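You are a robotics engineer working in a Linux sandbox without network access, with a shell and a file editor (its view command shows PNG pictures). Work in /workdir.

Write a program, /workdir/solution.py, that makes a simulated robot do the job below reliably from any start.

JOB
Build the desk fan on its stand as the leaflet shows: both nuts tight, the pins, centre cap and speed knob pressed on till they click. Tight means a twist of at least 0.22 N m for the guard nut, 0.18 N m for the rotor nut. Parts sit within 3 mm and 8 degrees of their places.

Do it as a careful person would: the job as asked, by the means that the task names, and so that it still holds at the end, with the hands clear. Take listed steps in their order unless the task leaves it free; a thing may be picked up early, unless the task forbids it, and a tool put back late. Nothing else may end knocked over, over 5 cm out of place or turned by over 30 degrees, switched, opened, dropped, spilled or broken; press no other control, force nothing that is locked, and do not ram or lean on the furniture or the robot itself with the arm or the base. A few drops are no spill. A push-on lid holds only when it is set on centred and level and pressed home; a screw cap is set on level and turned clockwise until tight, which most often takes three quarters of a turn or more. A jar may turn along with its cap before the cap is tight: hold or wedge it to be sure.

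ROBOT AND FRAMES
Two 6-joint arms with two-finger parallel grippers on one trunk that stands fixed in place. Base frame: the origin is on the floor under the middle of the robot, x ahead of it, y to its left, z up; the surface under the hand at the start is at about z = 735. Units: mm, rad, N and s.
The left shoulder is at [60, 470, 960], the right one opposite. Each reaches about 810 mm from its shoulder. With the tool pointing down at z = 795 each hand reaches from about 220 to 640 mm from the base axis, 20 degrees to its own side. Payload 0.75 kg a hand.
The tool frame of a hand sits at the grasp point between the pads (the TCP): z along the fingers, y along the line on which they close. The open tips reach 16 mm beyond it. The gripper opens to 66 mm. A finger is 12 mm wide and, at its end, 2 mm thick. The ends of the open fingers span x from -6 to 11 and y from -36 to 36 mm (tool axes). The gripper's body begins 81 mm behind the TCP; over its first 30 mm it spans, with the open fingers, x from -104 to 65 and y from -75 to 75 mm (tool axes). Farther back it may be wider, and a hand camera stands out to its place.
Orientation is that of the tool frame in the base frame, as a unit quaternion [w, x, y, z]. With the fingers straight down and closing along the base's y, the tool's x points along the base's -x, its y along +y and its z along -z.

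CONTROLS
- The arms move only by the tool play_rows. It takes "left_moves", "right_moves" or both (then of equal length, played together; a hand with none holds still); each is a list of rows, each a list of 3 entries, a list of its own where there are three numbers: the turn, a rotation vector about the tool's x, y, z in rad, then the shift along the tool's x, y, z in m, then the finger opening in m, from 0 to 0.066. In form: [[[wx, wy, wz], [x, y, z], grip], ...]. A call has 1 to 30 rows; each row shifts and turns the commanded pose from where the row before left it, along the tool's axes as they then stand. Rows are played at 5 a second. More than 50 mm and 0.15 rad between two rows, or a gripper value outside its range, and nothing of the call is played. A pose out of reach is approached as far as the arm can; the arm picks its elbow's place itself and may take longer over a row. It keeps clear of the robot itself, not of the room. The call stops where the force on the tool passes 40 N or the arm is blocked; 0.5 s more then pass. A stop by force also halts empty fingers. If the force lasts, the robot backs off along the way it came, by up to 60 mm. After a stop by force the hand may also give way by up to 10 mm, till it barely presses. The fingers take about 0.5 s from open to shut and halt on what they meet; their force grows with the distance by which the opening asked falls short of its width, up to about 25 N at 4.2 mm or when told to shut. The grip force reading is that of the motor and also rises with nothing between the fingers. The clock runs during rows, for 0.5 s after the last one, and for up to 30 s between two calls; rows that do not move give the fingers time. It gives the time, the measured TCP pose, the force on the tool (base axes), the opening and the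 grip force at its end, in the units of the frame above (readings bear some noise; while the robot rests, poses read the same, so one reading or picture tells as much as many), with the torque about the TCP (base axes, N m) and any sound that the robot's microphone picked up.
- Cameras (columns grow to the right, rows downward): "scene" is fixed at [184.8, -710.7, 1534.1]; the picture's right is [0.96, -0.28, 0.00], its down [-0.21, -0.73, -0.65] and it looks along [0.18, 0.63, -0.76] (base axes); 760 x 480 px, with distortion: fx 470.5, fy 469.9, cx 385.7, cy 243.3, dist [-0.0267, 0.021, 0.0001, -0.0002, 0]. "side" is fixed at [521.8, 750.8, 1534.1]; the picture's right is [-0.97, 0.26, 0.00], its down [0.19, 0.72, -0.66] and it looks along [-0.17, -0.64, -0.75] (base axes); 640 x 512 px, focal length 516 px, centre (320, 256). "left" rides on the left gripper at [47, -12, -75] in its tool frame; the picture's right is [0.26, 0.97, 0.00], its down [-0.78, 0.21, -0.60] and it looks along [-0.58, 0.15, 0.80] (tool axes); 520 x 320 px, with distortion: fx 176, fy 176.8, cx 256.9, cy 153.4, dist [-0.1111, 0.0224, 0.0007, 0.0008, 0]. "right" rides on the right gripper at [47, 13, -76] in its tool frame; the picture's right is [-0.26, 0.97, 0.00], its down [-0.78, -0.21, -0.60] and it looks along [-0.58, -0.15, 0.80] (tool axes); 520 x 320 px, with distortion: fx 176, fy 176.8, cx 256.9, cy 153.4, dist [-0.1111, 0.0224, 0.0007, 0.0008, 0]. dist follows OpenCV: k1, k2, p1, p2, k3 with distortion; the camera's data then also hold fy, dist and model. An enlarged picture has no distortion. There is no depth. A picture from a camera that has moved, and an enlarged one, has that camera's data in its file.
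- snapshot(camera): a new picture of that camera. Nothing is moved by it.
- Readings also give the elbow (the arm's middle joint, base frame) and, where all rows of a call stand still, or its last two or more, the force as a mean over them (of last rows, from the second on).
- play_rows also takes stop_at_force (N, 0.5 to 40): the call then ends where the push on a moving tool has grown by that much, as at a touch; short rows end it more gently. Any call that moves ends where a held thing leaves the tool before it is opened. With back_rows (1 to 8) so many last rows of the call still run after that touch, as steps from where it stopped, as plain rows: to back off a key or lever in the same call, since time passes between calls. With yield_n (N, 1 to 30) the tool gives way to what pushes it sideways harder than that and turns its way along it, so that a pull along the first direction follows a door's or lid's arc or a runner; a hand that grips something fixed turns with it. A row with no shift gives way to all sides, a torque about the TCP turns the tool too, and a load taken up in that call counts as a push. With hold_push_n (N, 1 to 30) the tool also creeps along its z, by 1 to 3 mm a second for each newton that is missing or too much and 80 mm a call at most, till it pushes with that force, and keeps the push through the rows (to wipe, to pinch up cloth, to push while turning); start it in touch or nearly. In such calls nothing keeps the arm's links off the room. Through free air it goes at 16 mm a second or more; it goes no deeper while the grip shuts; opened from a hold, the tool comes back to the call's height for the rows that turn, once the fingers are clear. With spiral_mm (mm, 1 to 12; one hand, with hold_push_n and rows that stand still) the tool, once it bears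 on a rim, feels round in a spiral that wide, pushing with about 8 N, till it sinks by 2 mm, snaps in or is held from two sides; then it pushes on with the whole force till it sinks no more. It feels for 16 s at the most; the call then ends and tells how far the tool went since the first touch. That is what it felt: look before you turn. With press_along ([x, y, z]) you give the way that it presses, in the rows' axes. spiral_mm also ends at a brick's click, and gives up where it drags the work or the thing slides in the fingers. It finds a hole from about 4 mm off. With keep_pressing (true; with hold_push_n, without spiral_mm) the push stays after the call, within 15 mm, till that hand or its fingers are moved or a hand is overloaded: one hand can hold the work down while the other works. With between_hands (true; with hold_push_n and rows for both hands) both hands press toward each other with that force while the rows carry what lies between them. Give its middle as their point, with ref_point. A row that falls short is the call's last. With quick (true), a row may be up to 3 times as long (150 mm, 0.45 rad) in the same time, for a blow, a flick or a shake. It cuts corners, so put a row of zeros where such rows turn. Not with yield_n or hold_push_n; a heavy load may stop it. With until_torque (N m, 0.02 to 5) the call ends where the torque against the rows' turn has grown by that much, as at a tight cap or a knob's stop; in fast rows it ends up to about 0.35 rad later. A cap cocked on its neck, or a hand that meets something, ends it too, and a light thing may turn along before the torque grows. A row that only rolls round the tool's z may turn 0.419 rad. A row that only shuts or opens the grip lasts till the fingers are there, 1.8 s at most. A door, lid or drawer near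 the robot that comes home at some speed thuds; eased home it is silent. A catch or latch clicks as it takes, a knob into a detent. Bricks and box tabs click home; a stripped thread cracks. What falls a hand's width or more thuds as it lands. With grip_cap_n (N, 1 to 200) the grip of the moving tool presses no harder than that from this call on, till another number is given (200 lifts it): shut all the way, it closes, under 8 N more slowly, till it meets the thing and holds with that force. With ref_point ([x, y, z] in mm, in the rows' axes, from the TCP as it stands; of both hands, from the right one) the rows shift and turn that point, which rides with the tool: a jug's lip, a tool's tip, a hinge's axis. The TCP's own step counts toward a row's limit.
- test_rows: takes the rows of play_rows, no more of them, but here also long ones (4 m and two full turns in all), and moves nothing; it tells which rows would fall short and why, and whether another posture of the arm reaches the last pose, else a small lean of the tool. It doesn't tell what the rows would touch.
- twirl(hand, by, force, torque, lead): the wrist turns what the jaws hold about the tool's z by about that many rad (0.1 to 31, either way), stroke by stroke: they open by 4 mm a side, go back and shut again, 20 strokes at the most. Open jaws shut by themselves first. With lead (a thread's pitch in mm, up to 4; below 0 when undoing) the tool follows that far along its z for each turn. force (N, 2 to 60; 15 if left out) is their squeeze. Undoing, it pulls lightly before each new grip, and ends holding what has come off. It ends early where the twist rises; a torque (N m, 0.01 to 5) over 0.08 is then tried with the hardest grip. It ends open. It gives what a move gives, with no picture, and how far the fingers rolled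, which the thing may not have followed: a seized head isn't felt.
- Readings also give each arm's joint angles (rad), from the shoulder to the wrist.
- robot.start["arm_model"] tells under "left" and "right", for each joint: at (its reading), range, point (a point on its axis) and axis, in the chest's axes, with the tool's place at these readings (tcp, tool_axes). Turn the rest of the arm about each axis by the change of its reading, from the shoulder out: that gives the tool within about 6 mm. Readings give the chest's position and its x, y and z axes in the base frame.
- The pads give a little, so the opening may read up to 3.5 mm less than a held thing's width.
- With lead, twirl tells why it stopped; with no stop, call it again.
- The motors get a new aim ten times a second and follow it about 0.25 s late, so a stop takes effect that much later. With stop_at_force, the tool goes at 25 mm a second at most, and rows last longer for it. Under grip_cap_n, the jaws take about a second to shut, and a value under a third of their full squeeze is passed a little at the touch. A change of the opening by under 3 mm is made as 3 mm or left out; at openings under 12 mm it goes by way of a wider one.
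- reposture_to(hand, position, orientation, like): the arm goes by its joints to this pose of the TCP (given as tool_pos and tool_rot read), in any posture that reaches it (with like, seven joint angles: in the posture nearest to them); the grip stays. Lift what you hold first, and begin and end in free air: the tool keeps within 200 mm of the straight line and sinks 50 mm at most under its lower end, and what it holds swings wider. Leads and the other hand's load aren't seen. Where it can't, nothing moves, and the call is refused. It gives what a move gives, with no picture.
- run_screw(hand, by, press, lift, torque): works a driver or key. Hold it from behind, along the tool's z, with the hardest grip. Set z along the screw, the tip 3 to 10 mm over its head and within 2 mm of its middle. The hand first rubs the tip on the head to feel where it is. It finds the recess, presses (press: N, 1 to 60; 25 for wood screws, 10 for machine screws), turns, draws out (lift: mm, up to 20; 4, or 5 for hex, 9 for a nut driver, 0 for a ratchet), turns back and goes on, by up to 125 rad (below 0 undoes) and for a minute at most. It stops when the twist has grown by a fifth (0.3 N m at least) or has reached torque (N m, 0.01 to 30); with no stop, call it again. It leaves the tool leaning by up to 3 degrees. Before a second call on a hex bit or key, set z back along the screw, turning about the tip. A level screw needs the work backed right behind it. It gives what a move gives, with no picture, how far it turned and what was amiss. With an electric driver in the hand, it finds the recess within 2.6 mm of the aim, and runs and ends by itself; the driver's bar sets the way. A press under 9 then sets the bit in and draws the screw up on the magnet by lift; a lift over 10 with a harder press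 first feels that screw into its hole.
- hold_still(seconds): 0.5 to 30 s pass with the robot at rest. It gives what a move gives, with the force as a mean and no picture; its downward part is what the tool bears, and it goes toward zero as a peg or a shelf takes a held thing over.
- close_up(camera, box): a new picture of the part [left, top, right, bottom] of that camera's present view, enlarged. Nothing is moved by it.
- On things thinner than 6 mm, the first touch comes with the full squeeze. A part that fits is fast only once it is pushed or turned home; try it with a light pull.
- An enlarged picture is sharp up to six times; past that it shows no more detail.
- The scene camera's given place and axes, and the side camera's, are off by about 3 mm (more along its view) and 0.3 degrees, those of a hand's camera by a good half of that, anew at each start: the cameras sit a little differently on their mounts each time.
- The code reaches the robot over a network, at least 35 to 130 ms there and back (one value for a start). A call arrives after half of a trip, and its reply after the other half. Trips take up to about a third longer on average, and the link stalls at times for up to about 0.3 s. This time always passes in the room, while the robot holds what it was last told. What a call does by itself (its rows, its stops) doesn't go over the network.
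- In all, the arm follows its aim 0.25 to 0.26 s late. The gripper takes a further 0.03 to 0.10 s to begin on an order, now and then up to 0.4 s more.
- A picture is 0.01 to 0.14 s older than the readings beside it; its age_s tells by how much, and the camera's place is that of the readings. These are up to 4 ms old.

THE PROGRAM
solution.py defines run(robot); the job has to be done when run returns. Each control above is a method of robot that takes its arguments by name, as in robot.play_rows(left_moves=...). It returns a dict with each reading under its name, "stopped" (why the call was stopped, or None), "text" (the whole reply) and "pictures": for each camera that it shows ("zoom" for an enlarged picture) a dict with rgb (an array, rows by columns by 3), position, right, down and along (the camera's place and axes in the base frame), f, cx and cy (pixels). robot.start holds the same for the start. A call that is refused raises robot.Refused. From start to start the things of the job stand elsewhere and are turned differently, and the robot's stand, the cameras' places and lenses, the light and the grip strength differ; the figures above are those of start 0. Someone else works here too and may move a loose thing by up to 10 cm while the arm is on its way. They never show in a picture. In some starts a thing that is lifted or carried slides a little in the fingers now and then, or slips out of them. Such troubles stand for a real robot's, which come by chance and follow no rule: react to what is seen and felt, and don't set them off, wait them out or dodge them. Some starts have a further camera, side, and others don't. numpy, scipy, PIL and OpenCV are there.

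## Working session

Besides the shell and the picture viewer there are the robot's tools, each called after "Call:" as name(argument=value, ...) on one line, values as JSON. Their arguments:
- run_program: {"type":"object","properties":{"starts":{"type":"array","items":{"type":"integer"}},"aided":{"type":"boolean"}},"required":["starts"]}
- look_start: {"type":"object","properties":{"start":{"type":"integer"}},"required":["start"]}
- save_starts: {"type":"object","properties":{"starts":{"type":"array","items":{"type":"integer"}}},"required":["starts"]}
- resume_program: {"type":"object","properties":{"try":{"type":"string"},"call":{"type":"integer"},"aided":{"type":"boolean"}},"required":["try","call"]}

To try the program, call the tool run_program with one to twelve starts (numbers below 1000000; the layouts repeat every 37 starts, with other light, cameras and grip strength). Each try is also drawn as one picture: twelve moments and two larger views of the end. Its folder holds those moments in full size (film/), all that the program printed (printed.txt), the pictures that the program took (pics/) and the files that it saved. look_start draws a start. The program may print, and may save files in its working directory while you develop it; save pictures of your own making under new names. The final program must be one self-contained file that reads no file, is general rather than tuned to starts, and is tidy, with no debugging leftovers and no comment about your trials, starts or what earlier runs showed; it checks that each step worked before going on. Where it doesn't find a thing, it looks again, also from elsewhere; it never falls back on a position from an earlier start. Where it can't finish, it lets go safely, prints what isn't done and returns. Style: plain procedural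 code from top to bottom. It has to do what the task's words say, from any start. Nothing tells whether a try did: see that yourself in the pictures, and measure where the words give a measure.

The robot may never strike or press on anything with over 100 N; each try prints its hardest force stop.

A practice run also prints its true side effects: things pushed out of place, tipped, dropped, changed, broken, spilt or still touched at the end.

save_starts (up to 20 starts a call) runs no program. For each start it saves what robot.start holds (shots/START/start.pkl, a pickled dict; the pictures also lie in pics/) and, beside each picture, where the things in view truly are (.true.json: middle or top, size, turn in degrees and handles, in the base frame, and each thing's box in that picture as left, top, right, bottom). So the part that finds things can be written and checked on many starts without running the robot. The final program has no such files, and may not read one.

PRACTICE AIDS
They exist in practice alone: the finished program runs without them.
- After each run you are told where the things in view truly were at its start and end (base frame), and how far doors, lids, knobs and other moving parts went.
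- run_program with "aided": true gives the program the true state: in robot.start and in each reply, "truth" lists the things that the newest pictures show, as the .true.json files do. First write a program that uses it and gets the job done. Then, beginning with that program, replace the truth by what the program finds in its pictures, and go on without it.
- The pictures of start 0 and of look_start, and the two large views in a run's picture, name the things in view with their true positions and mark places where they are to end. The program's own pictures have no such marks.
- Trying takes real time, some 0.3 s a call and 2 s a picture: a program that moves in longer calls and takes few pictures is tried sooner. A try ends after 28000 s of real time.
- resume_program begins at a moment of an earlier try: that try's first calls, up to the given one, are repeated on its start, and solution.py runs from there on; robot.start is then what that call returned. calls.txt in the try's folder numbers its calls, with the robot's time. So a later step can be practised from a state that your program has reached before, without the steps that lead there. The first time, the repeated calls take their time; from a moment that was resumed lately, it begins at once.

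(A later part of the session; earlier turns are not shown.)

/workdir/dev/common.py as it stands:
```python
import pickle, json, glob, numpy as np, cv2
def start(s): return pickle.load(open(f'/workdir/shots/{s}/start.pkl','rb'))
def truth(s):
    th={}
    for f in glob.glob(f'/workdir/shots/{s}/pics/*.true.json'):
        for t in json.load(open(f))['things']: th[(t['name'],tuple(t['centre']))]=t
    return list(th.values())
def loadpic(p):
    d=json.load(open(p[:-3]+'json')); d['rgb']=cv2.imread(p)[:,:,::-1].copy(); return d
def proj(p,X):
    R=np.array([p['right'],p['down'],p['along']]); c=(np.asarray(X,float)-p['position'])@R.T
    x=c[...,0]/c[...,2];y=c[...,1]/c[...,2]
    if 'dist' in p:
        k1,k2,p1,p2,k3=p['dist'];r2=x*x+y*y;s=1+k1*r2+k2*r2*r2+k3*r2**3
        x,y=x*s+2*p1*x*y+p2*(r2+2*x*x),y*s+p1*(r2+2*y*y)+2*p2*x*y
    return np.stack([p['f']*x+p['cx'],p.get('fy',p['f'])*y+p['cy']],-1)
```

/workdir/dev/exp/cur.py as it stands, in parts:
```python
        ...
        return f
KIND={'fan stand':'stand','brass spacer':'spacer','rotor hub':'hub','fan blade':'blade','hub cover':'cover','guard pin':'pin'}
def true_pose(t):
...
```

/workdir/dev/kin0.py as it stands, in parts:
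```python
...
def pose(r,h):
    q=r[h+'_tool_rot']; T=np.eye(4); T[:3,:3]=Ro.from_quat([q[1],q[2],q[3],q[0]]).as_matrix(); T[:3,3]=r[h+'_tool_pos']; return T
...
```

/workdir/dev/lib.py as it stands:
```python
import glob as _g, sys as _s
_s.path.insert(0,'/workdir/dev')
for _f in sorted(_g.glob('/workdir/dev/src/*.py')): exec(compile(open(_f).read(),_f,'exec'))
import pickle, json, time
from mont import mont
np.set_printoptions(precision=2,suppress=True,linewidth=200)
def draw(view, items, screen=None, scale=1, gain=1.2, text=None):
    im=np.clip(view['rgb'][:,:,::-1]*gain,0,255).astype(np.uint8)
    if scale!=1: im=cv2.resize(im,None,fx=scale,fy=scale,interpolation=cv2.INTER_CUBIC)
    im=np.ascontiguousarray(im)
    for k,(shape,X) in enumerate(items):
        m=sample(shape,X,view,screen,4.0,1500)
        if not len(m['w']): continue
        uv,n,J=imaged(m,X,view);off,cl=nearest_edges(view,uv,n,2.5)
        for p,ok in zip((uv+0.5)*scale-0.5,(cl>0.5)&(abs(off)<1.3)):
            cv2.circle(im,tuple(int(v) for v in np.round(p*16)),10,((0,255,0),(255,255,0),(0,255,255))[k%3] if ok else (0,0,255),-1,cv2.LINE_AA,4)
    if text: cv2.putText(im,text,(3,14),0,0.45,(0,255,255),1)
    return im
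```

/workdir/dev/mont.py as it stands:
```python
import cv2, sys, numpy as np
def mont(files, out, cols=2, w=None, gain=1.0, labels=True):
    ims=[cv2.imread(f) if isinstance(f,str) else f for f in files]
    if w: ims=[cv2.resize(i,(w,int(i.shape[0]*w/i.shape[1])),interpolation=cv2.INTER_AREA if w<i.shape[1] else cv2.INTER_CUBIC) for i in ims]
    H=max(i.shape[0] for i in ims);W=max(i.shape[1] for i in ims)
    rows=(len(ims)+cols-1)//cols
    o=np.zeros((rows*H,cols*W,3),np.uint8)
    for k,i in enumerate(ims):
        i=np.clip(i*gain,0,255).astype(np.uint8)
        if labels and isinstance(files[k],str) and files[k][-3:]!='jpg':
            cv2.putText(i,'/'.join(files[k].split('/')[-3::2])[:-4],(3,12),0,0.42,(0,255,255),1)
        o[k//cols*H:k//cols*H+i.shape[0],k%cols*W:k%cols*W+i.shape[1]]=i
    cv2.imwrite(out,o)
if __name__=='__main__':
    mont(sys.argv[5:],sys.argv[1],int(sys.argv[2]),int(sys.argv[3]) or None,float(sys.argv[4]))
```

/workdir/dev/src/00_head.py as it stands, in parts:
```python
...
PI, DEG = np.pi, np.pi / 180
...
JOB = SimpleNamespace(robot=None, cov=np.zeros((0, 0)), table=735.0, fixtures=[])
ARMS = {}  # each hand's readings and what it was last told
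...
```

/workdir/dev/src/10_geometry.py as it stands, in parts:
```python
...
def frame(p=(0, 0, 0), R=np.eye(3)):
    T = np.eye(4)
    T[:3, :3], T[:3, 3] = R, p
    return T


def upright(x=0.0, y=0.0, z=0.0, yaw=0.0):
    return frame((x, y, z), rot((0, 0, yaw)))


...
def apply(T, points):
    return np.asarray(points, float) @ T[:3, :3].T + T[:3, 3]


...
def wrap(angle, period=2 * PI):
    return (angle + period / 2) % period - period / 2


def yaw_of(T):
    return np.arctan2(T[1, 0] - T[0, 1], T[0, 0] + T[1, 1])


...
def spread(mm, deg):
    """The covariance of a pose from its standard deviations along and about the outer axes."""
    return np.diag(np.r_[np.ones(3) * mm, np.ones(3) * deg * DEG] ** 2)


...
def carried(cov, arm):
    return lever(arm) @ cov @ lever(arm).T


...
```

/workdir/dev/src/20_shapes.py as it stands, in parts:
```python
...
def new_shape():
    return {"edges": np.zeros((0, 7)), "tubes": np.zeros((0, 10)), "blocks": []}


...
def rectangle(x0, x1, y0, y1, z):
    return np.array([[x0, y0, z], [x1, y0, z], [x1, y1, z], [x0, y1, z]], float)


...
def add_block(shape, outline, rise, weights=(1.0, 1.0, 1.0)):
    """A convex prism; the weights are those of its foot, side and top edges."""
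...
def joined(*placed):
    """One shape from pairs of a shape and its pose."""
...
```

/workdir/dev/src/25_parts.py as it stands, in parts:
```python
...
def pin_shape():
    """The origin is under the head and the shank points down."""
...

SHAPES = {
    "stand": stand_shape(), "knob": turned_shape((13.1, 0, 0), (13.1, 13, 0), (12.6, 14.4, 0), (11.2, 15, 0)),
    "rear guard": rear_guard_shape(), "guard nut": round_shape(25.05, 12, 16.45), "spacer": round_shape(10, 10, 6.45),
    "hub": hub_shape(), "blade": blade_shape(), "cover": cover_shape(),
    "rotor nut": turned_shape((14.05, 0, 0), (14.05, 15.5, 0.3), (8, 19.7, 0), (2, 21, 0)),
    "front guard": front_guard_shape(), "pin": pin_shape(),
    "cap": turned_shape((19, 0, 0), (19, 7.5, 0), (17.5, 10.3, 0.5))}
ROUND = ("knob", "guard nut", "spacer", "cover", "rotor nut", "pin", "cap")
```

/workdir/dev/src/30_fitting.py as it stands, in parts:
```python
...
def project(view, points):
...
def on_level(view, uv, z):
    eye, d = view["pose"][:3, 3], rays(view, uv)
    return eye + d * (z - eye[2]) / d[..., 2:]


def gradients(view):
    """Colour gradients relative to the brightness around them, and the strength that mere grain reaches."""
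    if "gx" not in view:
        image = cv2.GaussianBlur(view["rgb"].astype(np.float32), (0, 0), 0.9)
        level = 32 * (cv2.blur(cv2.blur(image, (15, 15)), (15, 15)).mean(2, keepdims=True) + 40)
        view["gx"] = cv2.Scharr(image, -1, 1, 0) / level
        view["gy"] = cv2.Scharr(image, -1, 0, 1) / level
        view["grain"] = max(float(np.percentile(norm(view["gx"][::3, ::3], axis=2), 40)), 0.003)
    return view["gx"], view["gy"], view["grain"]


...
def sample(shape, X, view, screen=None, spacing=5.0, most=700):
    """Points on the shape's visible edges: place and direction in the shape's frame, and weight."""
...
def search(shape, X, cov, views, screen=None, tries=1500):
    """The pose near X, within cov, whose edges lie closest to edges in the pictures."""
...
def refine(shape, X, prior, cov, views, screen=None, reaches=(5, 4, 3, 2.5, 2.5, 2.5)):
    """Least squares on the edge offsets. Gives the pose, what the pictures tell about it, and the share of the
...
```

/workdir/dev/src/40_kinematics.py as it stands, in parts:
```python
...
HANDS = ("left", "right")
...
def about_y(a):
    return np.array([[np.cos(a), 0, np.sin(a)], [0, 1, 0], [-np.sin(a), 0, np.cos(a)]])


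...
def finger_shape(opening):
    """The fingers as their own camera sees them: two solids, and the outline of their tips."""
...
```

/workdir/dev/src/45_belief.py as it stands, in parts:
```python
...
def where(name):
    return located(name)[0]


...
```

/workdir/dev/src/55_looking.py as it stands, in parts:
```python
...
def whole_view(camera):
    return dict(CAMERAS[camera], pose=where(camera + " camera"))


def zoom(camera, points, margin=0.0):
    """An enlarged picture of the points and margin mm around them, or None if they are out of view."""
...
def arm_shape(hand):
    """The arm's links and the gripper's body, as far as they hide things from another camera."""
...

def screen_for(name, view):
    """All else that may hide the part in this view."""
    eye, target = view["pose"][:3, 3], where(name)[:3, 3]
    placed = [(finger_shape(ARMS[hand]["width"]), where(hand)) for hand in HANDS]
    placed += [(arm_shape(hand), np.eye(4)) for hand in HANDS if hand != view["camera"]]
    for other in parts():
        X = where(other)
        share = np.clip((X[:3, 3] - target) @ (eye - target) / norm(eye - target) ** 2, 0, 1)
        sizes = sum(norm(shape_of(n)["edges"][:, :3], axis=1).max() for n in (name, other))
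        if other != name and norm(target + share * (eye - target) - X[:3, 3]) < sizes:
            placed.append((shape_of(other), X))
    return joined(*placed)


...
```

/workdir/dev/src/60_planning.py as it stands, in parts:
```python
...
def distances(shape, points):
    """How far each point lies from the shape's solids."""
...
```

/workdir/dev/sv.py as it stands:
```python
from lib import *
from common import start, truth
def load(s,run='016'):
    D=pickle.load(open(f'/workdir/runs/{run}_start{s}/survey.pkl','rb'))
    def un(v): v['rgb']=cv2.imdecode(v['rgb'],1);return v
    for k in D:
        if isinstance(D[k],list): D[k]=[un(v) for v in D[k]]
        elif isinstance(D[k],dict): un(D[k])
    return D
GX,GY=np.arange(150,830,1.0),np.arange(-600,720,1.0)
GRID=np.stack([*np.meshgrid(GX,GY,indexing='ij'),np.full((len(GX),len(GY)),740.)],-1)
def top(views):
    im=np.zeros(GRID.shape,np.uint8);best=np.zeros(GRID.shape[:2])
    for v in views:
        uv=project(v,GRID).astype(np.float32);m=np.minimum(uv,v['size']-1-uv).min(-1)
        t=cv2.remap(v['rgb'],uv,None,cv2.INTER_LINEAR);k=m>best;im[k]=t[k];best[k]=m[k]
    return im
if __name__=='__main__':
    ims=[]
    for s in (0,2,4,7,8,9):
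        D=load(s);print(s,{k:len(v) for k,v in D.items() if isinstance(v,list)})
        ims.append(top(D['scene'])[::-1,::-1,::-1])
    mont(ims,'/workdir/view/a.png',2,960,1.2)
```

```bash
cd /workdir/dev; python - <<'E'
s=open('src/25_parts.py').read()
s=s.replace('''SHAPES = {
''','''def rack_shape():
    shape = new_shape()
    add_block(shape, rectangle(-65, 65, -18, 18, 0), (0, 0, 25), (0.5, 0.5, 1))
    return shape


SHAPES = {
''').replace('''"pin": pin_shape(),
''','''"pin": pin_shape(), "rack": rack_shape(),
''')
open('src/25_parts.py','w').write(s)
s=open('src/30_fitting.py').read()
s=s.replace('''        view["grain"] = max(float(np.percentile(norm(view["gx"][::3, ::3], axis=2), 40)), 0.003)''','''        strength = norm(view["gx"][::3, ::3], axis=2)
        view["grain"] = max(float(np.percentile(np.r_[strength[strength > 1e-6], 0], 40)), 0.003)''')
open('src/30_fitting.py','w').write(s)
E
cat > src/57_survey.py <<'E'
# ---------------------------------------------------------------- finding the parts on the table

CORNER, CELL, CELLS = np.array([150, -640]), np.array([350, 272]), (2, 5)  # the table is searched cell by cell
GRID = np.moveaxis(np.indices(CELL * CELLS), 0, -1) + CORNER
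# kind: how many there are; a mark (place, ring radius, colour, radius and colour of a ring around it); yaws to try
LOOKS = {"stand": (1, (0, 0, 96), 11, "grey", 31, "white", np.arange(18) * 20),
         "rear guard": (1, (0, 0, 43), 89, "white", 116, "wood", np.arange(6) * 15),
         "front guard": (1, (0, 0, 16), 89, "white", 116, "wood", np.arange(6) * 15),
         "rack": (1, (0, 0, 25), 14, "black", 72, "wood", np.arange(9) * 20),
         "cover": (1, (0, 0, 15), 21, "teal", 36, "wood", [0]),
         "blade": (4, (40, -5, 9), 12, "teal", 30, "wood", np.arange(12) * 30),
         "cap": (1, (0, 0, 10), 14, "teal", 26, "wood", [0]),
         "hub": (1, (0, 0, 18), 22, "white", 36, "wood", np.arange(3) * 30),
         "guard nut": (1, (0, 0, 12), 21, "grey", 34, "wood", [0]),
         "rotor nut": (1, (0, 0, 18), 9, "grey", 21, "wood", [0]),
         "knob": (1, (0, 0, 15), 9, "black", 20, "wood", [0]),
         "pin": (4, (0, 0, 6), 3.5, "orange", 14, "wood", np.arange(8) * 45),
         "spacer": (1, (0, 0, 7), 7.5, "brass", 17, "wood", [0])}


def top_view(camera, eye, tiles):
    """The tiles as one picture that looks straight down from the eye, with a pixel for each mm of the table."""
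    points = np.dstack([GRID, np.full(GRID.shape[:2], JOB.table + 8)])
    rgb, inmost = np.zeros(points.shape, np.uint8), np.zeros(GRID.shape[:2])
    for tile in tiles:
        uv = np.float32(project(tile, points))
        inside = np.minimum(uv, tile["size"] - 1 - uv).min(-1)
        rgb[inside > inmost] = np.maximum(cv2.remap(tile["rgb"], uv, None, cv2.INTER_LINEAR), 1)[inside > inmost]
        inmost = np.maximum(inmost, inside)
    return {"rgb": rgb, "pose": frame(eye, np.array([[0, 1, 0], [1, 0, 0], [0, 0, -1]])), "f": eye[2] - JOB.table - 8,
            "dist": None, "centre": (eye[:2] - CORNER)[::-1], "size": (CELL * CELLS)[::-1], "camera": camera}


def scan(camera):
    view, tiles = whole_view(camera), []
    eye = view["pose"][:3, 3]
    for cell in np.ndindex(CELLS):
        (x0, y0), (x1, y1) = CORNER + CELL * cell, CORNER + CELL * cell + CELL
        corners = rectangle(x0, x1, y0, y1, JOB.table + 8)
        if camera not in HANDS or norm(corners.mean(0) - eye) < 560:
            tiles.append(zoom(camera, corners, 2))
    return top_view(camera, eye, [tile for tile in tiles if tile])


def colours_in(rgb):
    """A mask for each colour, judged against the table's wood so that the light and the camera do not matter."""
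    r, g, b = np.moveaxis(np.log(cv2.blur(np.float32(rgb), (3, 3)) + 6), -1, 0)
    warm = (r - g > 0.06) & (b - g < -0.15) & (g > 3.7)
    red, blue, light = (x - np.median(np.r_[x[warm], 0]) for x in (r - g, b - g, g))
    plain = (abs(red + 0.25) < 0.13) & (blue > 0.22) & (rgb[..., 1] > 0)
    return {"wood": (abs(red) < 0.1) & (abs(blue) < 0.18), "teal": (red < -0.45) & (abs(blue - 0.32) < 0.17),
            "orange": red > 0.2, "brass": (blue < -0.2) & (red < 0.3), "white": plain & (light > 0.22),
            "grey": plain & (abs(light + 0.15) < 0.45), "black": plain & (light < -0.35)}


def ring_mean(mask, radius):
    n = int(radius + 3)
    kernel = np.float32(np.maximum(2 - abs(np.hypot(*np.mgrid[-n:n + 1, -n:n + 1]) - radius), 0))
    return cv2.filter2D(np.float32(mask), -1, kernel / kernel.sum(), borderType=cv2.BORDER_CONSTANT)


def resting(kind):
    """A part's pose on the table, at the origin."""
    return frame((0, 0, JOB.table + 6.45), about_y(PI / 2)) if kind == "pin" else upright(z=JOB.table)


def marks_in(view, colours, kind):
    """Where the kind's mark shows in the top view, the clearest first."""
    _, mark, inner, colour, outer, around, _ = LOOKS[kind]
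    z = apply(resting(kind), mark)[2]
    scale = view["f"] / (view["pose"][2, 3] - z)
    inside, outside = ring_mean(colours[colour], inner * scale), ring_mean(colours[around], outer * scale)
    score = cv2.GaussianBlur(inside * (0.4 + outside), (0, 0), 2)
    peaks = (score == cv2.dilate(score, np.ones((int(min(outer, 30)) | 1,) * 2))) & (inside > 0.4) & (outside > 0.22)
    return on_level(view, np.argwhere(peaks)[np.argsort(-score[peaks]), ::-1], z)


def pose_at(view, kind, seed, screen):
    """The best fit of a part of that kind that has its mark near the seed."""
    _, mark, inner, *_, yaws = LOOKS[kind]
    reach, turn = (20, 20, 1.5) if kind == "rack" else (5, 5, 1.5), np.ptp(yaws[:2]) / 2.5 + 0.1
    fits = []
    for yaw in yaws:
        X = upright(yaw=yaw * DEG) @ resting(kind)
        arm = X[:3, :3] @ mark
        X, cov = frame(seed - arm, X[:3, :3]), carried(spread(reach, (0.4, 0.4, turn)), -arm)
        start = search(SHAPES[kind], X, cov, [view], screen, 400)
        fits.append(refine(SHAPES[kind], start, X, cov * 2, [view], screen, (4, 3, 2.5, 2.5)))
    return max(fits, key=lambda f: f["match"] * min(f["count"], 20))


def sightings(view, kind, wanted, taken):
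    """Up to so many poses of parts of that kind in the top view, apart from the taken pairs of shape and pose."""
    colours = view.setdefault("colours", colours_in(view["rgb"])) if "colours" not in view else view["colours"]
    screen, eye = joined(*taken, *robot_parts(view["camera"])), view["pose"][:3, 3]
    seeds = marks_in(view, colours, kind)
    seeds = seeds[(distances(joined(*taken), seeds) > 4) & (seeds[:, 0] > JOB.edge - 15)]
    found = []
    for seed in seeds[:wanted + 4]:
        if all(norm(apply(f["pose"], LOOKS[kind][1]) - seed) > 20 for f in found):
            f = pose_at(view, kind, seed, screen)
            print(kind, seed.round(), round(f["match"], 2), round(f["count"]))  # dev
            found += [f] if f["match"] > 0.62 and f["count"] > 10 else []
        if sum(f["match"] > 0.8 for f in found) == wanted:
            break
    return [f["pose"] for f in sorted(found, key=lambda f: -f["match"])[:wanted]]


E
python - <<'E'
s=open('/workdir/dev/src/55_looking.py').read()
s=s.replace('''def screen_for(name, view):''','''def robot_parts(camera):
    """The pairs of shape and pose with which the robot may hide things from the camera."""
    return ([(finger_shape(ARMS[hand]["width"]), where(hand)) for hand in HANDS]
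            + [(arm_shape(hand), np.eye(4)) for hand in HANDS if hand != camera])


def screen_for(name, view):''').replace('''    placed = [(finger_shape(ARMS[hand]["width"]), where(hand)) for hand in HANDS]
    placed += [(arm_shape(hand), np.eye(4)) for hand in HANDS if hand != view["camera"]]
''','''    placed = robot_parts(view["camera"])
''')
open('/workdir/dev/src/55_looking.py','w').write(s)
E
cat > sv2.py <<'E'
import sys,io,contextlib
import lib
from sv import load,truth
from lib import *
KIND={'fan stand':'stand','brass spacer':'spacer','rotor hub':'hub','fan blade':'blade','hub cover':'cover','guard pin':'pin'}
lib.robot_parts=lambda c:[]
JOB.edge=150
def tp(t):
    k=KIND.get(t['name'],t['name']);X=upright(*t['centre'][:2],735,t['yaw']*DEG)
    if k=='stand': X=X@upright(0,35)
    if k=='blade': X=X@upright(-29,0)
    return k,X
ims=[]
for s in eval(sys.argv[1]):
  D=load(s)
  for cam in sys.argv[2].split(','):
    t0=time.time();v=top_view(cam,D[cam][0]['pose'][:3,3],D[cam]);taken=[];res=[];T=[tp(t) for t in truth(s)]
    buf=io.StringIO()
    with contextlib.redirect_stdout(buf):
      for k in LOOKS:
        f=sightings(v,k,LOOKS[k][0],taken);taken+=[(SHAPES[k],X) for X in f]
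        if len(f)<LOOKS[k][0]: res.append('MISS %s %d'%(k,LOOKS[k][0]-len(f)))
        for X in f:
            c=[(norm(X[:2,3]-Y[:2,3]),Y) for kk,Y in T if kk==k]
            if c:
                d,Y=min(c,key=lambda c:c[0]);per={'stand':2*PI,'blade':2*PI,'hub':PI/2,'rear guard':PI/2,'front guard':PI/2,'pin':2*PI}.get(k)
                ya=np.arctan2(X[1,2],X[0,2]) if k=='pin' else yaw_of(X)
                dy=wrap(ya-yaw_of(Y),per)/DEG if per else 0
                if d>16 or abs(dy)>8: res.append('WRONG %s %.0f %.0f'%(k,d,dy))
    print(s,cam,'%.1fs'%(time.time()-t0),res)
    if len(sys.argv)>3: print(buf.getvalue().replace('\n',' | '))
    ims.append(draw(v,taken)[::-1,::-1])
mont(ims[:6],'/workdir/view/a.png',2,960 if len(ims)>1 else None)
E
export OMP_NUM_THREADS=1 OPENBLAS_NUM_THREADS=1; python sv2.py "[0]" scene v
```

```text
0 scene 5.9s ['MISS stand 1']
stand [ 708. -600.  831.] 0.04 465 | stand [ 708. -604.  831.] 0.05 363 | stand [ 708. -603.  831.] 0.04 465 | stand [ 708. -603.  831.] 0.06 383 | stand [ 709. -607.  831.] 0.04 466 | rear guard [515. 269. 778.] 0.92 726 | front guard [ 505. -239.  751.] 0.89 655 | rack [ 320. -392.  760.] 0.74 88 | rack [ 274. -392.  760.] 0.74 88 | rack [ 369. -392.  760.] 0.74 88 | rack [716. 661. 760.] 0.54 66 | rack [ 175. -396.  760.] 0.72 88 | cover [339. 232. 750.] 0.97 68 | blade [329. 325. 744.] 0.46 119 | blade [ 339. -309.  744.] 0.92 93 | blade [ 269. -284.  744.] 0.99 83 | blade [ 289. -195.  744.] 0.99 94 | blade [231. -31. 744.] 0.98 108 | cap [329. 323. 745.] 1.0 39 | hub [257. 194. 753.] 0.96 160 | guard nut [273.  79. 747.] 0.99 82 | rotor nut [402. 473. 753.] 0.9 32 | knob [250. 415. 750.] 1.0 24 | pin [ 363. -121.  741.] 0.86 22 | pin [ 451. -436.  741.] 0.89 19 | pin [ 222. -371.  741.] 1.0 20 | pin [ 297.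 -442.  741.] 0.84 19 | spacer [335. 170. 742.] 0.94 34 | 
```

```bash
cd /workdir/dev; cat > /tmp/m.py <<'E'
import sys; sys.path.insert(0,'/workdir/dev')
from sv import load,truth
from lib import *
ims=[]
for s,cam in ((0,'scene'),(2,'scene'),(4,'side'),(7,'scene'),(8,'left0'),(9,'right0')):
    D=load(s);v=top_view(cam,D[cam][0]['pose'][:3,3],D[cam]);c=colours_in(v['rgb'])
    t=[t for t in truth(s) if t['name']=='fan stand'][0];X=upright(*t['centre'][:2],735,t['yaw']*DEG)@upright(0,35)
    u=project(v,apply(X,(0,0,96))).astype(int)
    o=np.zeros_like(v['rgb'])
    for k,col in dict(wood=(60,100,140),white=(255,255,255),grey=(128,128,128),black=(255,0,0),teal=(200,200,0),orange=(0,100,255),brass=(0,255,255)).items(): o[c[k]]=col
    for im in (v['rgb'][:,:,::-1],o): ims.append(cv2.getRectSubPix(np.ascontiguousarray(im),(220,220),(int(u[0]),int(u[1]))))
mont(ims,'/workdir/view/a.png',6,280)
E
python /tmp/m.py
```

```text
(no output)
```

View /workdir/view/a.png

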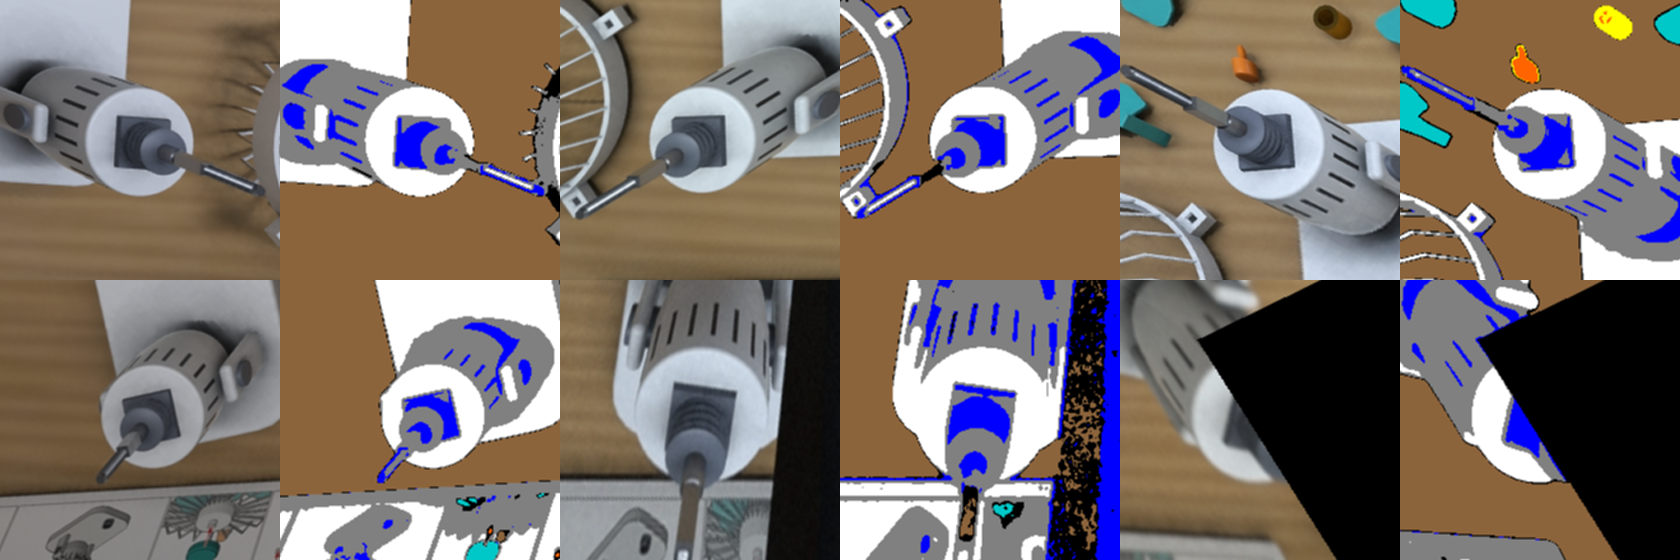

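```bash
cd /workdir/dev; python - <<'E'
s=open('src/57_survey.py').read()
s=s.replace('(1, (0, 0, 96), 11, "grey", 31','(1, (0, 0, 96), 15, "dark", 31')
s=s.replace('''    return {"wood": (abs(red) < 0.1) & (abs(blue) < 0.18), "teal": (red < -0.45) & (abs(blue - 0.32) < 0.17),
            "orange": red > 0.2, "brass": (blue < -0.2) & (red < 0.3), "white": plain & (light > 0.22),
            "grey": plain & (abs(light + 0.15) < 0.45), "black": plain & (light < -0.35)}''','''    return {"wood": (abs(red) < 0.1) & (abs(blue) < 0.18) & (light > -1.1), "orange": red > 0.2,
            "teal": (red < -0.45) & (abs(blue - 0.32) < 0.17), "brass": (blue < -0.2) & (red < 0.3),
            "white": plain & (light > 0.22), "dark": plain & (light < 0.22),
            "grey": plain & (abs(light + 0.15) < 0.45), "black": plain & (light < -0.35)}''')
open('src/57_survey.py','w').write(s)
E
cat > /tmp/r.py <<'E'
import sys; sys.path.insert(0,'/workdir/dev')
import lib
from sv import load,truth
from lib import *
lib.robot_parts=lambda c:[];JOB.edge=150
V=[]
for s in (0,2,4,7,8):
    D=load(s)
    for cam in ('scene','side'):
        v=top_view(cam,D[cam][0]['pose'][:3,3],D[cam]);lib.print=lambda *a:0
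        f=sightings(v,'rack',1,[]);V.append((v,f[0]));print(s,cam,f[0][:3,3],yaw_of(f[0])/DEG)
def sc(a,b,h):
    sh=new_shape();add_block(sh,rectangle(-a,a,-b,b,0),(0,0,h),(0.5,0.5,1))
    return np.mean([refine(sh,X,X,spread((5,5,2),(.3,.3,2)),[v])['match'] for v,X in V])
p=[65,18,25]
for it in range(3):
    for k in range(3):
        c=[(sc(*[x+d*(i==k) for i,x in enumerate(p)]),d) for d in np.arange(-6,6.1,1)/(1+it)];b=max(c);p[k]+=b[1]
    print(p,b[0])
E
export OMP_NUM_THREADS=1 OPENBLAS_NUM_THREADS=1; python /tmp/r.py
```

```text
0 scene [ 319.19 -391.08  734.37] 0.18705554348363831
0 side [ 323.21 -377.12  734.57] 0.15648020811980706
2 scene [127.08 579.01 734.63] 0.6597733153162195
2 side [ 470.49 -287.54  734.65] -179.72010164879515
4 scene [ 362.33 -393.56  734.61] 0.2037081862753841
4 side [ 375.23 -373.93  735.19] 0.01764387543140779
7 scene [ 367.14 -522.88  734.35] 179.72453894575048
7 side [ 364.67 -537.35  734.45] 0.004451797285861454
8 scene [ 420.35 -386.71  734.02] -179.71879266195407
8 side [ 417.   -388.05  735.02] 0.21292397849262742
[np.float64(68.0), np.float64(18.0), np.float64(23.0)] 0.8342869810601815
[np.float64(68.0), np.float64(17.5), np.float64(22.5)] 0.869883974297492
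[np.float64(68.0), np.float64(17.5), np.float64(22.5)] 0.869883974297492
```

```bash
cd /workdir/dev; sed -i 's/rectangle(-65, 65, -18, 18, 0), (0, 0, 25)/rectangle(-68, 68, -17.7, 17.7, 0), (0, 0, 22.3)/' src/25_parts.py; sed -i 's/"rack": (1, (0, 0, 25), 14/"rack": (1, (0, 0, 22), 14/' src/57_survey.py; python - <<'E'
s=open('sv2.py').read()
s=s.replace("taken=[];res=[]","taken=[];w=colours_in(v['rgb'])['wood'].mean(1);JOB.edge=150+np.argmax(w>0.5*w.max());res=[JOB.edge]")
open('sv2.py','w').write(s)
E
export OMP_NUM_THREADS=1 OPENBLAS_NUM_THREADS=1; python sv2.py "range(5)" scene,side > /tmp/o1 & python sv2.py "range(5,10)" scene,side > /tmp/o2; wait; cat /tmp/o1 /tmp/o2
```

```text
0 scene 4.3s [np.int64(196)]
0 side 4.4s [np.int64(198), 'WRONG pin 7 -10', 'WRONG pin 9 -178']
1 scene 4.3s [np.int64(255)]
1 side 4.9s [np.int64(244), 'WRONG pin 14 -177']
2 scene 4.8s [np.int64(338), 'WRONG pin 450 70', 'WRONG pin 14 -175', 'MISS spacer 1']
2 side 4.6s [np.int64(336)]
3 scene 4.4s [np.int64(244), 'WRONG pin 18 180']
3 side 4.6s [np.int64(244)]
4 scene 4.9s [np.int64(236)]
4 side 4.6s [np.int64(253)]
5 scene 4.5s [np.int64(254), 'WRONG pin 590 -49', 'WRONG spacer 17 0']
5 side 4.6s [np.int64(245), 'WRONG pin 15 -177', 'WRONG pin 4 11', 'WRONG pin 762 139']
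6 scene 4.5s [np.int64(241)]
6 side 4.6s [np.int64(251)]
7 scene 5.1s [np.int64(243), 'WRONG pin 14 -165']
7 side 4.8s [np.int64(219), 'WRONG pin 3 -13']
8 scene 4.5s [np.int64(299)]
8 side 4.4s [np.int64(281)]
9 scene 4.7s [np.int64(285), 'WRONG pin 12 -114']
9 side 4.3s [np.int64(301)]
```

```bash
cd /workdir/dev; python - <<'E'
s=open('src/57_survey.py').read()
s=s.replace('''"orange": red > 0.2,
            "teal": (red < -0.45) & (abs(blue - 0.32) < 0.17), "brass": (blue < -0.2) & (red < 0.3),
''','''
            "teal": (red < -0.45) & (abs(blue - 0.32) < 0.17), "orange": (red > 0.2) & (blue < 0.05),
            "brass": (blue < -0.2) & (red < 0.3),
''').replace('(light > -1.1), \n','(light > -1.1),\n')
s=s.replace('''        fits.append(refine(SHAPES[kind], start, X, cov * 2, [view], screen, (4, 3, 2.5, 2.5)))
''','''        found = refine(SHAPES[kind], start, X, cov * 2, [view], screen, (4, 3, 2.5, 2.5))
        outline = apply(found["pose"], sample(SHAPES[kind], found["pose"], view, screen, 1.5)["P"])
        u, v = np.round(project(view, outline)).astype(int).T
        fits.append(dict(found, match=found["match"] * (view["filled"][v, u].sum() / max(len(u), 1)) ** 2))
''')
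s=s.replace('''    colours = view.setdefault("colours", colours_in(view["rgb"])) if "colours" not in view else view["colours"]
    screen, eye = joined(*taken, *robot_parts(view["camera"])), view["pose"][:3, 3]
    seeds = marks_in(view, colours, kind)
''','''    screen, seeds = joined(*taken, *robot_parts(view["camera"])), marks_in(view, kind)
''')
s=s.replace('def marks_in(view, colours, kind):','def marks_in(view, kind):').replace('ring_mean(colours[colour], inner * scale), ring_mean(colours[around], outer * scale)','ring_mean(view[colour], inner * scale), ring_mean(view[around], outer * scale)')
s=s.replace('''    return {"rgb": rgb, "pose": frame(eye, np.array([[0, 1, 0], [1, 0, 0], [0, 0, -1]])), "f": eye[2] - JOB.table - 8,
            "dist": None, "centre": (eye[:2] - CORNER)[::-1], "size": (CELL * CELLS)[::-1], "camera": camera}''','''    masks = colours_in(rgb)
    return dict(masks, filled=grown(~masks["wood"], 1), camera=camera, rgb=rgb, size=(CELL * CELLS)[::-1], dist=None,
                pose=frame(eye, np.array([[0, 1, 0], [1, 0, 0], [0, 0, -1]])), f=eye[2] - JOB.table - 8,
                centre=(eye[:2] - CORNER)[::-1])''')
s=s.replace('''def top_view(''','''def grown(mask, by):
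    return cv2.distanceTransform(np.uint8(~mask), cv2.DIST_L2, 3) <= by * 1.001


def top_view(''')
s=s.replace('f["match"] > 0.62','f["match"] > 0.55')
open('src/57_survey.py','w').write(s)
E
export OMP_NUM_THREADS=1 OPENBLAS_NUM_THREADS=1; python sv2.py "range(5)" scene,side v > /tmp/o1 & python sv2.py "range(5,10)" scene,side v > /tmp/o2; wait; cat /tmp/o1 /tmp/o2 | grep -E "^[0-9]"; cat /tmp/o1 /tmp/o2 | grep -v -E "^[0-9]" | tr '|' '\n' | python -c "
import sys,re,numpy as np
R={}
for l in sys.stdin:
    m=re.match(r'\s*([a-z ]+) \[.*\] (\S+) (\d+)',l)
    if m: R.setdefault(m[1],[]).append(float(m[2]))
for k,v in R.items(): print(k,' '.join('%.2f'%x for x in sorted(v) if 0.35<x<0.8),'| n>0.8',sum(x>=0.8 for x in v))
"
```

```text
0 scene 8.3s [np.int64(196), 'MISS rotor nut 1', 'MISS knob 1', 'MISS pin 1']
0 side 9.1s [np.int64(198), 'MISS rotor nut 1', 'MISS knob 1']
1 scene 6.7s [np.int64(255), 'MISS rotor nut 1', 'MISS knob 1']
1 side 8.4s [np.int64(244), 'MISS rack 1', 'MISS knob 1']
2 scene 7.8s [np.int64(338), 'MISS rack 1', 'MISS knob 1']
2 side 8.1s [np.int64(336), 'MISS rack 1', 'MISS rotor nut 1', 'MISS knob 1']
3 scene 7.7s [np.int64(244), 'MISS rack 1', 'MISS knob 1']
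3 side 5.6s [np.int64(244), 'MISS rotor nut 1', 'MISS knob 1']
4 scene 6.2s [np.int64(236), 'MISS rack 1', 'MISS rotor nut 1', 'MISS knob 1', 'MISS pin 2']
4 side 8.3s [np.int64(253), 'MISS rack 1', 'MISS knob 1']
5 scene 7.1s [np.int64(254), 'MISS rotor nut 1', 'WRONG spacer 17 0']
5 side 7.5s [np.int64(245), 'MISS knob 1', 'MISS pin 1']
6 scene 8.1s [np.int64(241), 'MISS rack 1', 'MISS knob 1']
6 side 9.1s [np.int64(251), 'MISS rotor nut 1', 'MISS knob 1']
7 scene 7.6s [np.int64(243), 'MISS rack 1', 'MISS rotor nut 1', 'MISS knob 1', 'MISS pin 1']
7 side 8.0s [np.int64(219), 'MISS rotor nut 1', 'MISS knob 1', 'MISS pin 1']
8 scene 8.9s [np.int64(299), 'MISS rotor nut 1', 'MISS knob 1', 'MISS pin 1']
8 side 8.2s [np.int64(281), 'MISS rack 1', 'MISS rotor nut 1', 'MISS knob 1', 'MISS pin 1']
9 scene 6.0s [np.int64(285), 'MISS rack 1', 'MISS guard nut 1', 'MISS rotor nut 1', 'MISS knob 1']
9 side 8.7s [np.int64(301), 'WRONG rotor nut 563 0']
stand 0.36 0.42 0.43 0.50 0.50 0.55 0.66 0.67 0.68 0.71 0.72 0.72 0.72 0.75 0.76 0.77 0.77 0.78 0.78 0.78 0.78 | n>0.8 5
rear guard 0.72 0.75 0.75 0.77 0.78 0.78 | n>0.8 14
front guard  | n>0.8 20
rack 0.36 0.37 0.37 0.37 0.38 0.38 0.40 0.41 0.42 0.42 0.42 0.42 0.42 0.42 0.43 0.43 0.43 0.44 0.44 0.44 0.44 0.44 0.45 0.45 0.45 0.46 0.46 0.46 0.46 0.46 0.46 0.46 0.46 0.46 0.46 0.47 0.48 0.48 0.48 0.49 0.49 0.49 0.49 0.49 0.49 0.50 0.50 0.52 0.52 0.53 0.53 0.53 0.53 0.55 0.55 0.57 0.58 0.58 0.59 0.60 0.63 0.63 0.64 0.65 0.65 0.65 0.65 0.66 0.68 0.79 | n>0.8 2
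cover  | n>0.8 20
blade  | n>0.8 80
cap  | n>0.8 20
hub 0.65 0.66 0.67 0.67 0.68 0.69 0.69 0.71 0.72 0.73 0.74 0.75 0.79 0.79 | n>0.8 6
guard nut 0.37 0.40 0.40 0.42 0.44 0.44 0.48 0.50 0.51 0.51 0.52 0.52 0.53 0.54 0.56 0.56 0.57 0.57 0.58 0.58 0.59 0.61 0.61 0.61 0.63 0.64 0.65 0.67 0.70 0.70 0.71 0.75 | n>0.8 2
rotor nut 0.36 0.37 0.37 0.38 0.41 0.41 0.41 0.44 0.44 0.46 0.46 0.47 0.49 0.51 0.51 0.52 0.52 0.55 0.59 0.61 0.62 0.67 0.67 0.72 0.76 | n>0.8 0
knob 0.36 0.37 0.37 0.38 0.38 0.38 0.39 0.39 0.39 0.39 0.40 0.40 0.41 0.41 0.42 0.43 0.44 0.45 0.46 0.47 0.47 0.48 0.48 0.50 0.51 0.53 0.55 0.56 0.61 | n>0.8 0
pin 0.36 0.37 0.37 0.37 0.38 0.40 0.41 0.41 0.41 0.42 0.43 0.44 0.44 0.46 0.47 0.47 0.47 0.48 0.48 0.49 0.50 0.50 0.51 0.51 0.52 0.52 0.54 0.54 0.56 0.59 0.59 0.62 0.71 0.75 0.75 0.76 0.77 0.77 0.78 0.79 0.79 0.79 0.79 | n>0.8 60
spacer 0.79 | n>0.8 19
```

```bash
cd /workdir/dev; python - <<'E'
s=open('src/57_survey.py').read()
s=s.replace('''"black": plain & (light < -0.35)}''','''"black": plain & (light < -0.35), "bright": light > -0.5}''')
s=s.replace('filled=grown(~masks["wood"], 1)','filled=grown(~(masks["wood"] & masks["bright"]), 2)')
open('src/57_survey.py','w').write(s)
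E
cat > st.sh <<'E'
export OMP_NUM_THREADS=1 OPENBLAS_NUM_THREADS=1; python sv2.py "range(5)" $1 v > /tmp/o1 & python sv2.py "range(5,10)" $1 v > /tmp/o2; wait; cat /tmp/o1 /tmp/o2 | grep -E "^[0-9].*(MISS|WRONG)"; cat /tmp/o1 /tmp/o2 | grep -v -E "^[0-9]" | tr '|' '\n' | python -c "
import sys,re,numpy as np
R={}
for l in sys.stdin:
    m=re.match(r'\s*([a-z ]+) \[.*\] (\S+) (\d+)',l)
    if m: R.setdefault(m[1],[]).append(float(m[2]))
for k,v in R.items(): print(k,' '.join('%.2f'%x for x in sorted(v) if 0.4<x<0.75),'| n>0.75',sum(x>=0.75 for x in v))
"
E
bash st.sh scene,side
```

```text
5 scene 4.7s [np.int64(254), 'WRONG spacer 17 0']
5 side 5.4s [np.int64(245), 'WRONG pin 4 11']
7 side 4.6s [np.int64(219), 'WRONG pin 3 -13']
stand  | n>0.75 20
rear guard  | n>0.75 20
front guard  | n>0.75 20
rack 0.49 0.52 0.53 0.54 0.56 0.56 0.56 0.56 0.57 0.58 0.58 0.59 0.61 0.62 0.63 0.63 0.63 0.63 0.63 0.63 0.63 0.63 0.63 0.63 0.63 0.65 0.68 0.70 0.70 | n>0.75 12
cover  | n>0.75 20
blade  | n>0.75 80
cap  | n>0.75 20
hub 0.44 | n>0.75 20
guard nut  | n>0.75 20
rotor nut  | n>0.75 20
knob  | n>0.75 20
pin 0.42 0.43 0.44 0.44 0.47 0.48 0.49 0.49 0.50 0.51 0.55 0.55 0.56 0.56 0.57 0.57 0.58 0.59 0.61 0.64 0.66 0.67 0.69 0.71 | n>0.75 74
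spacer  | n>0.75 20
```

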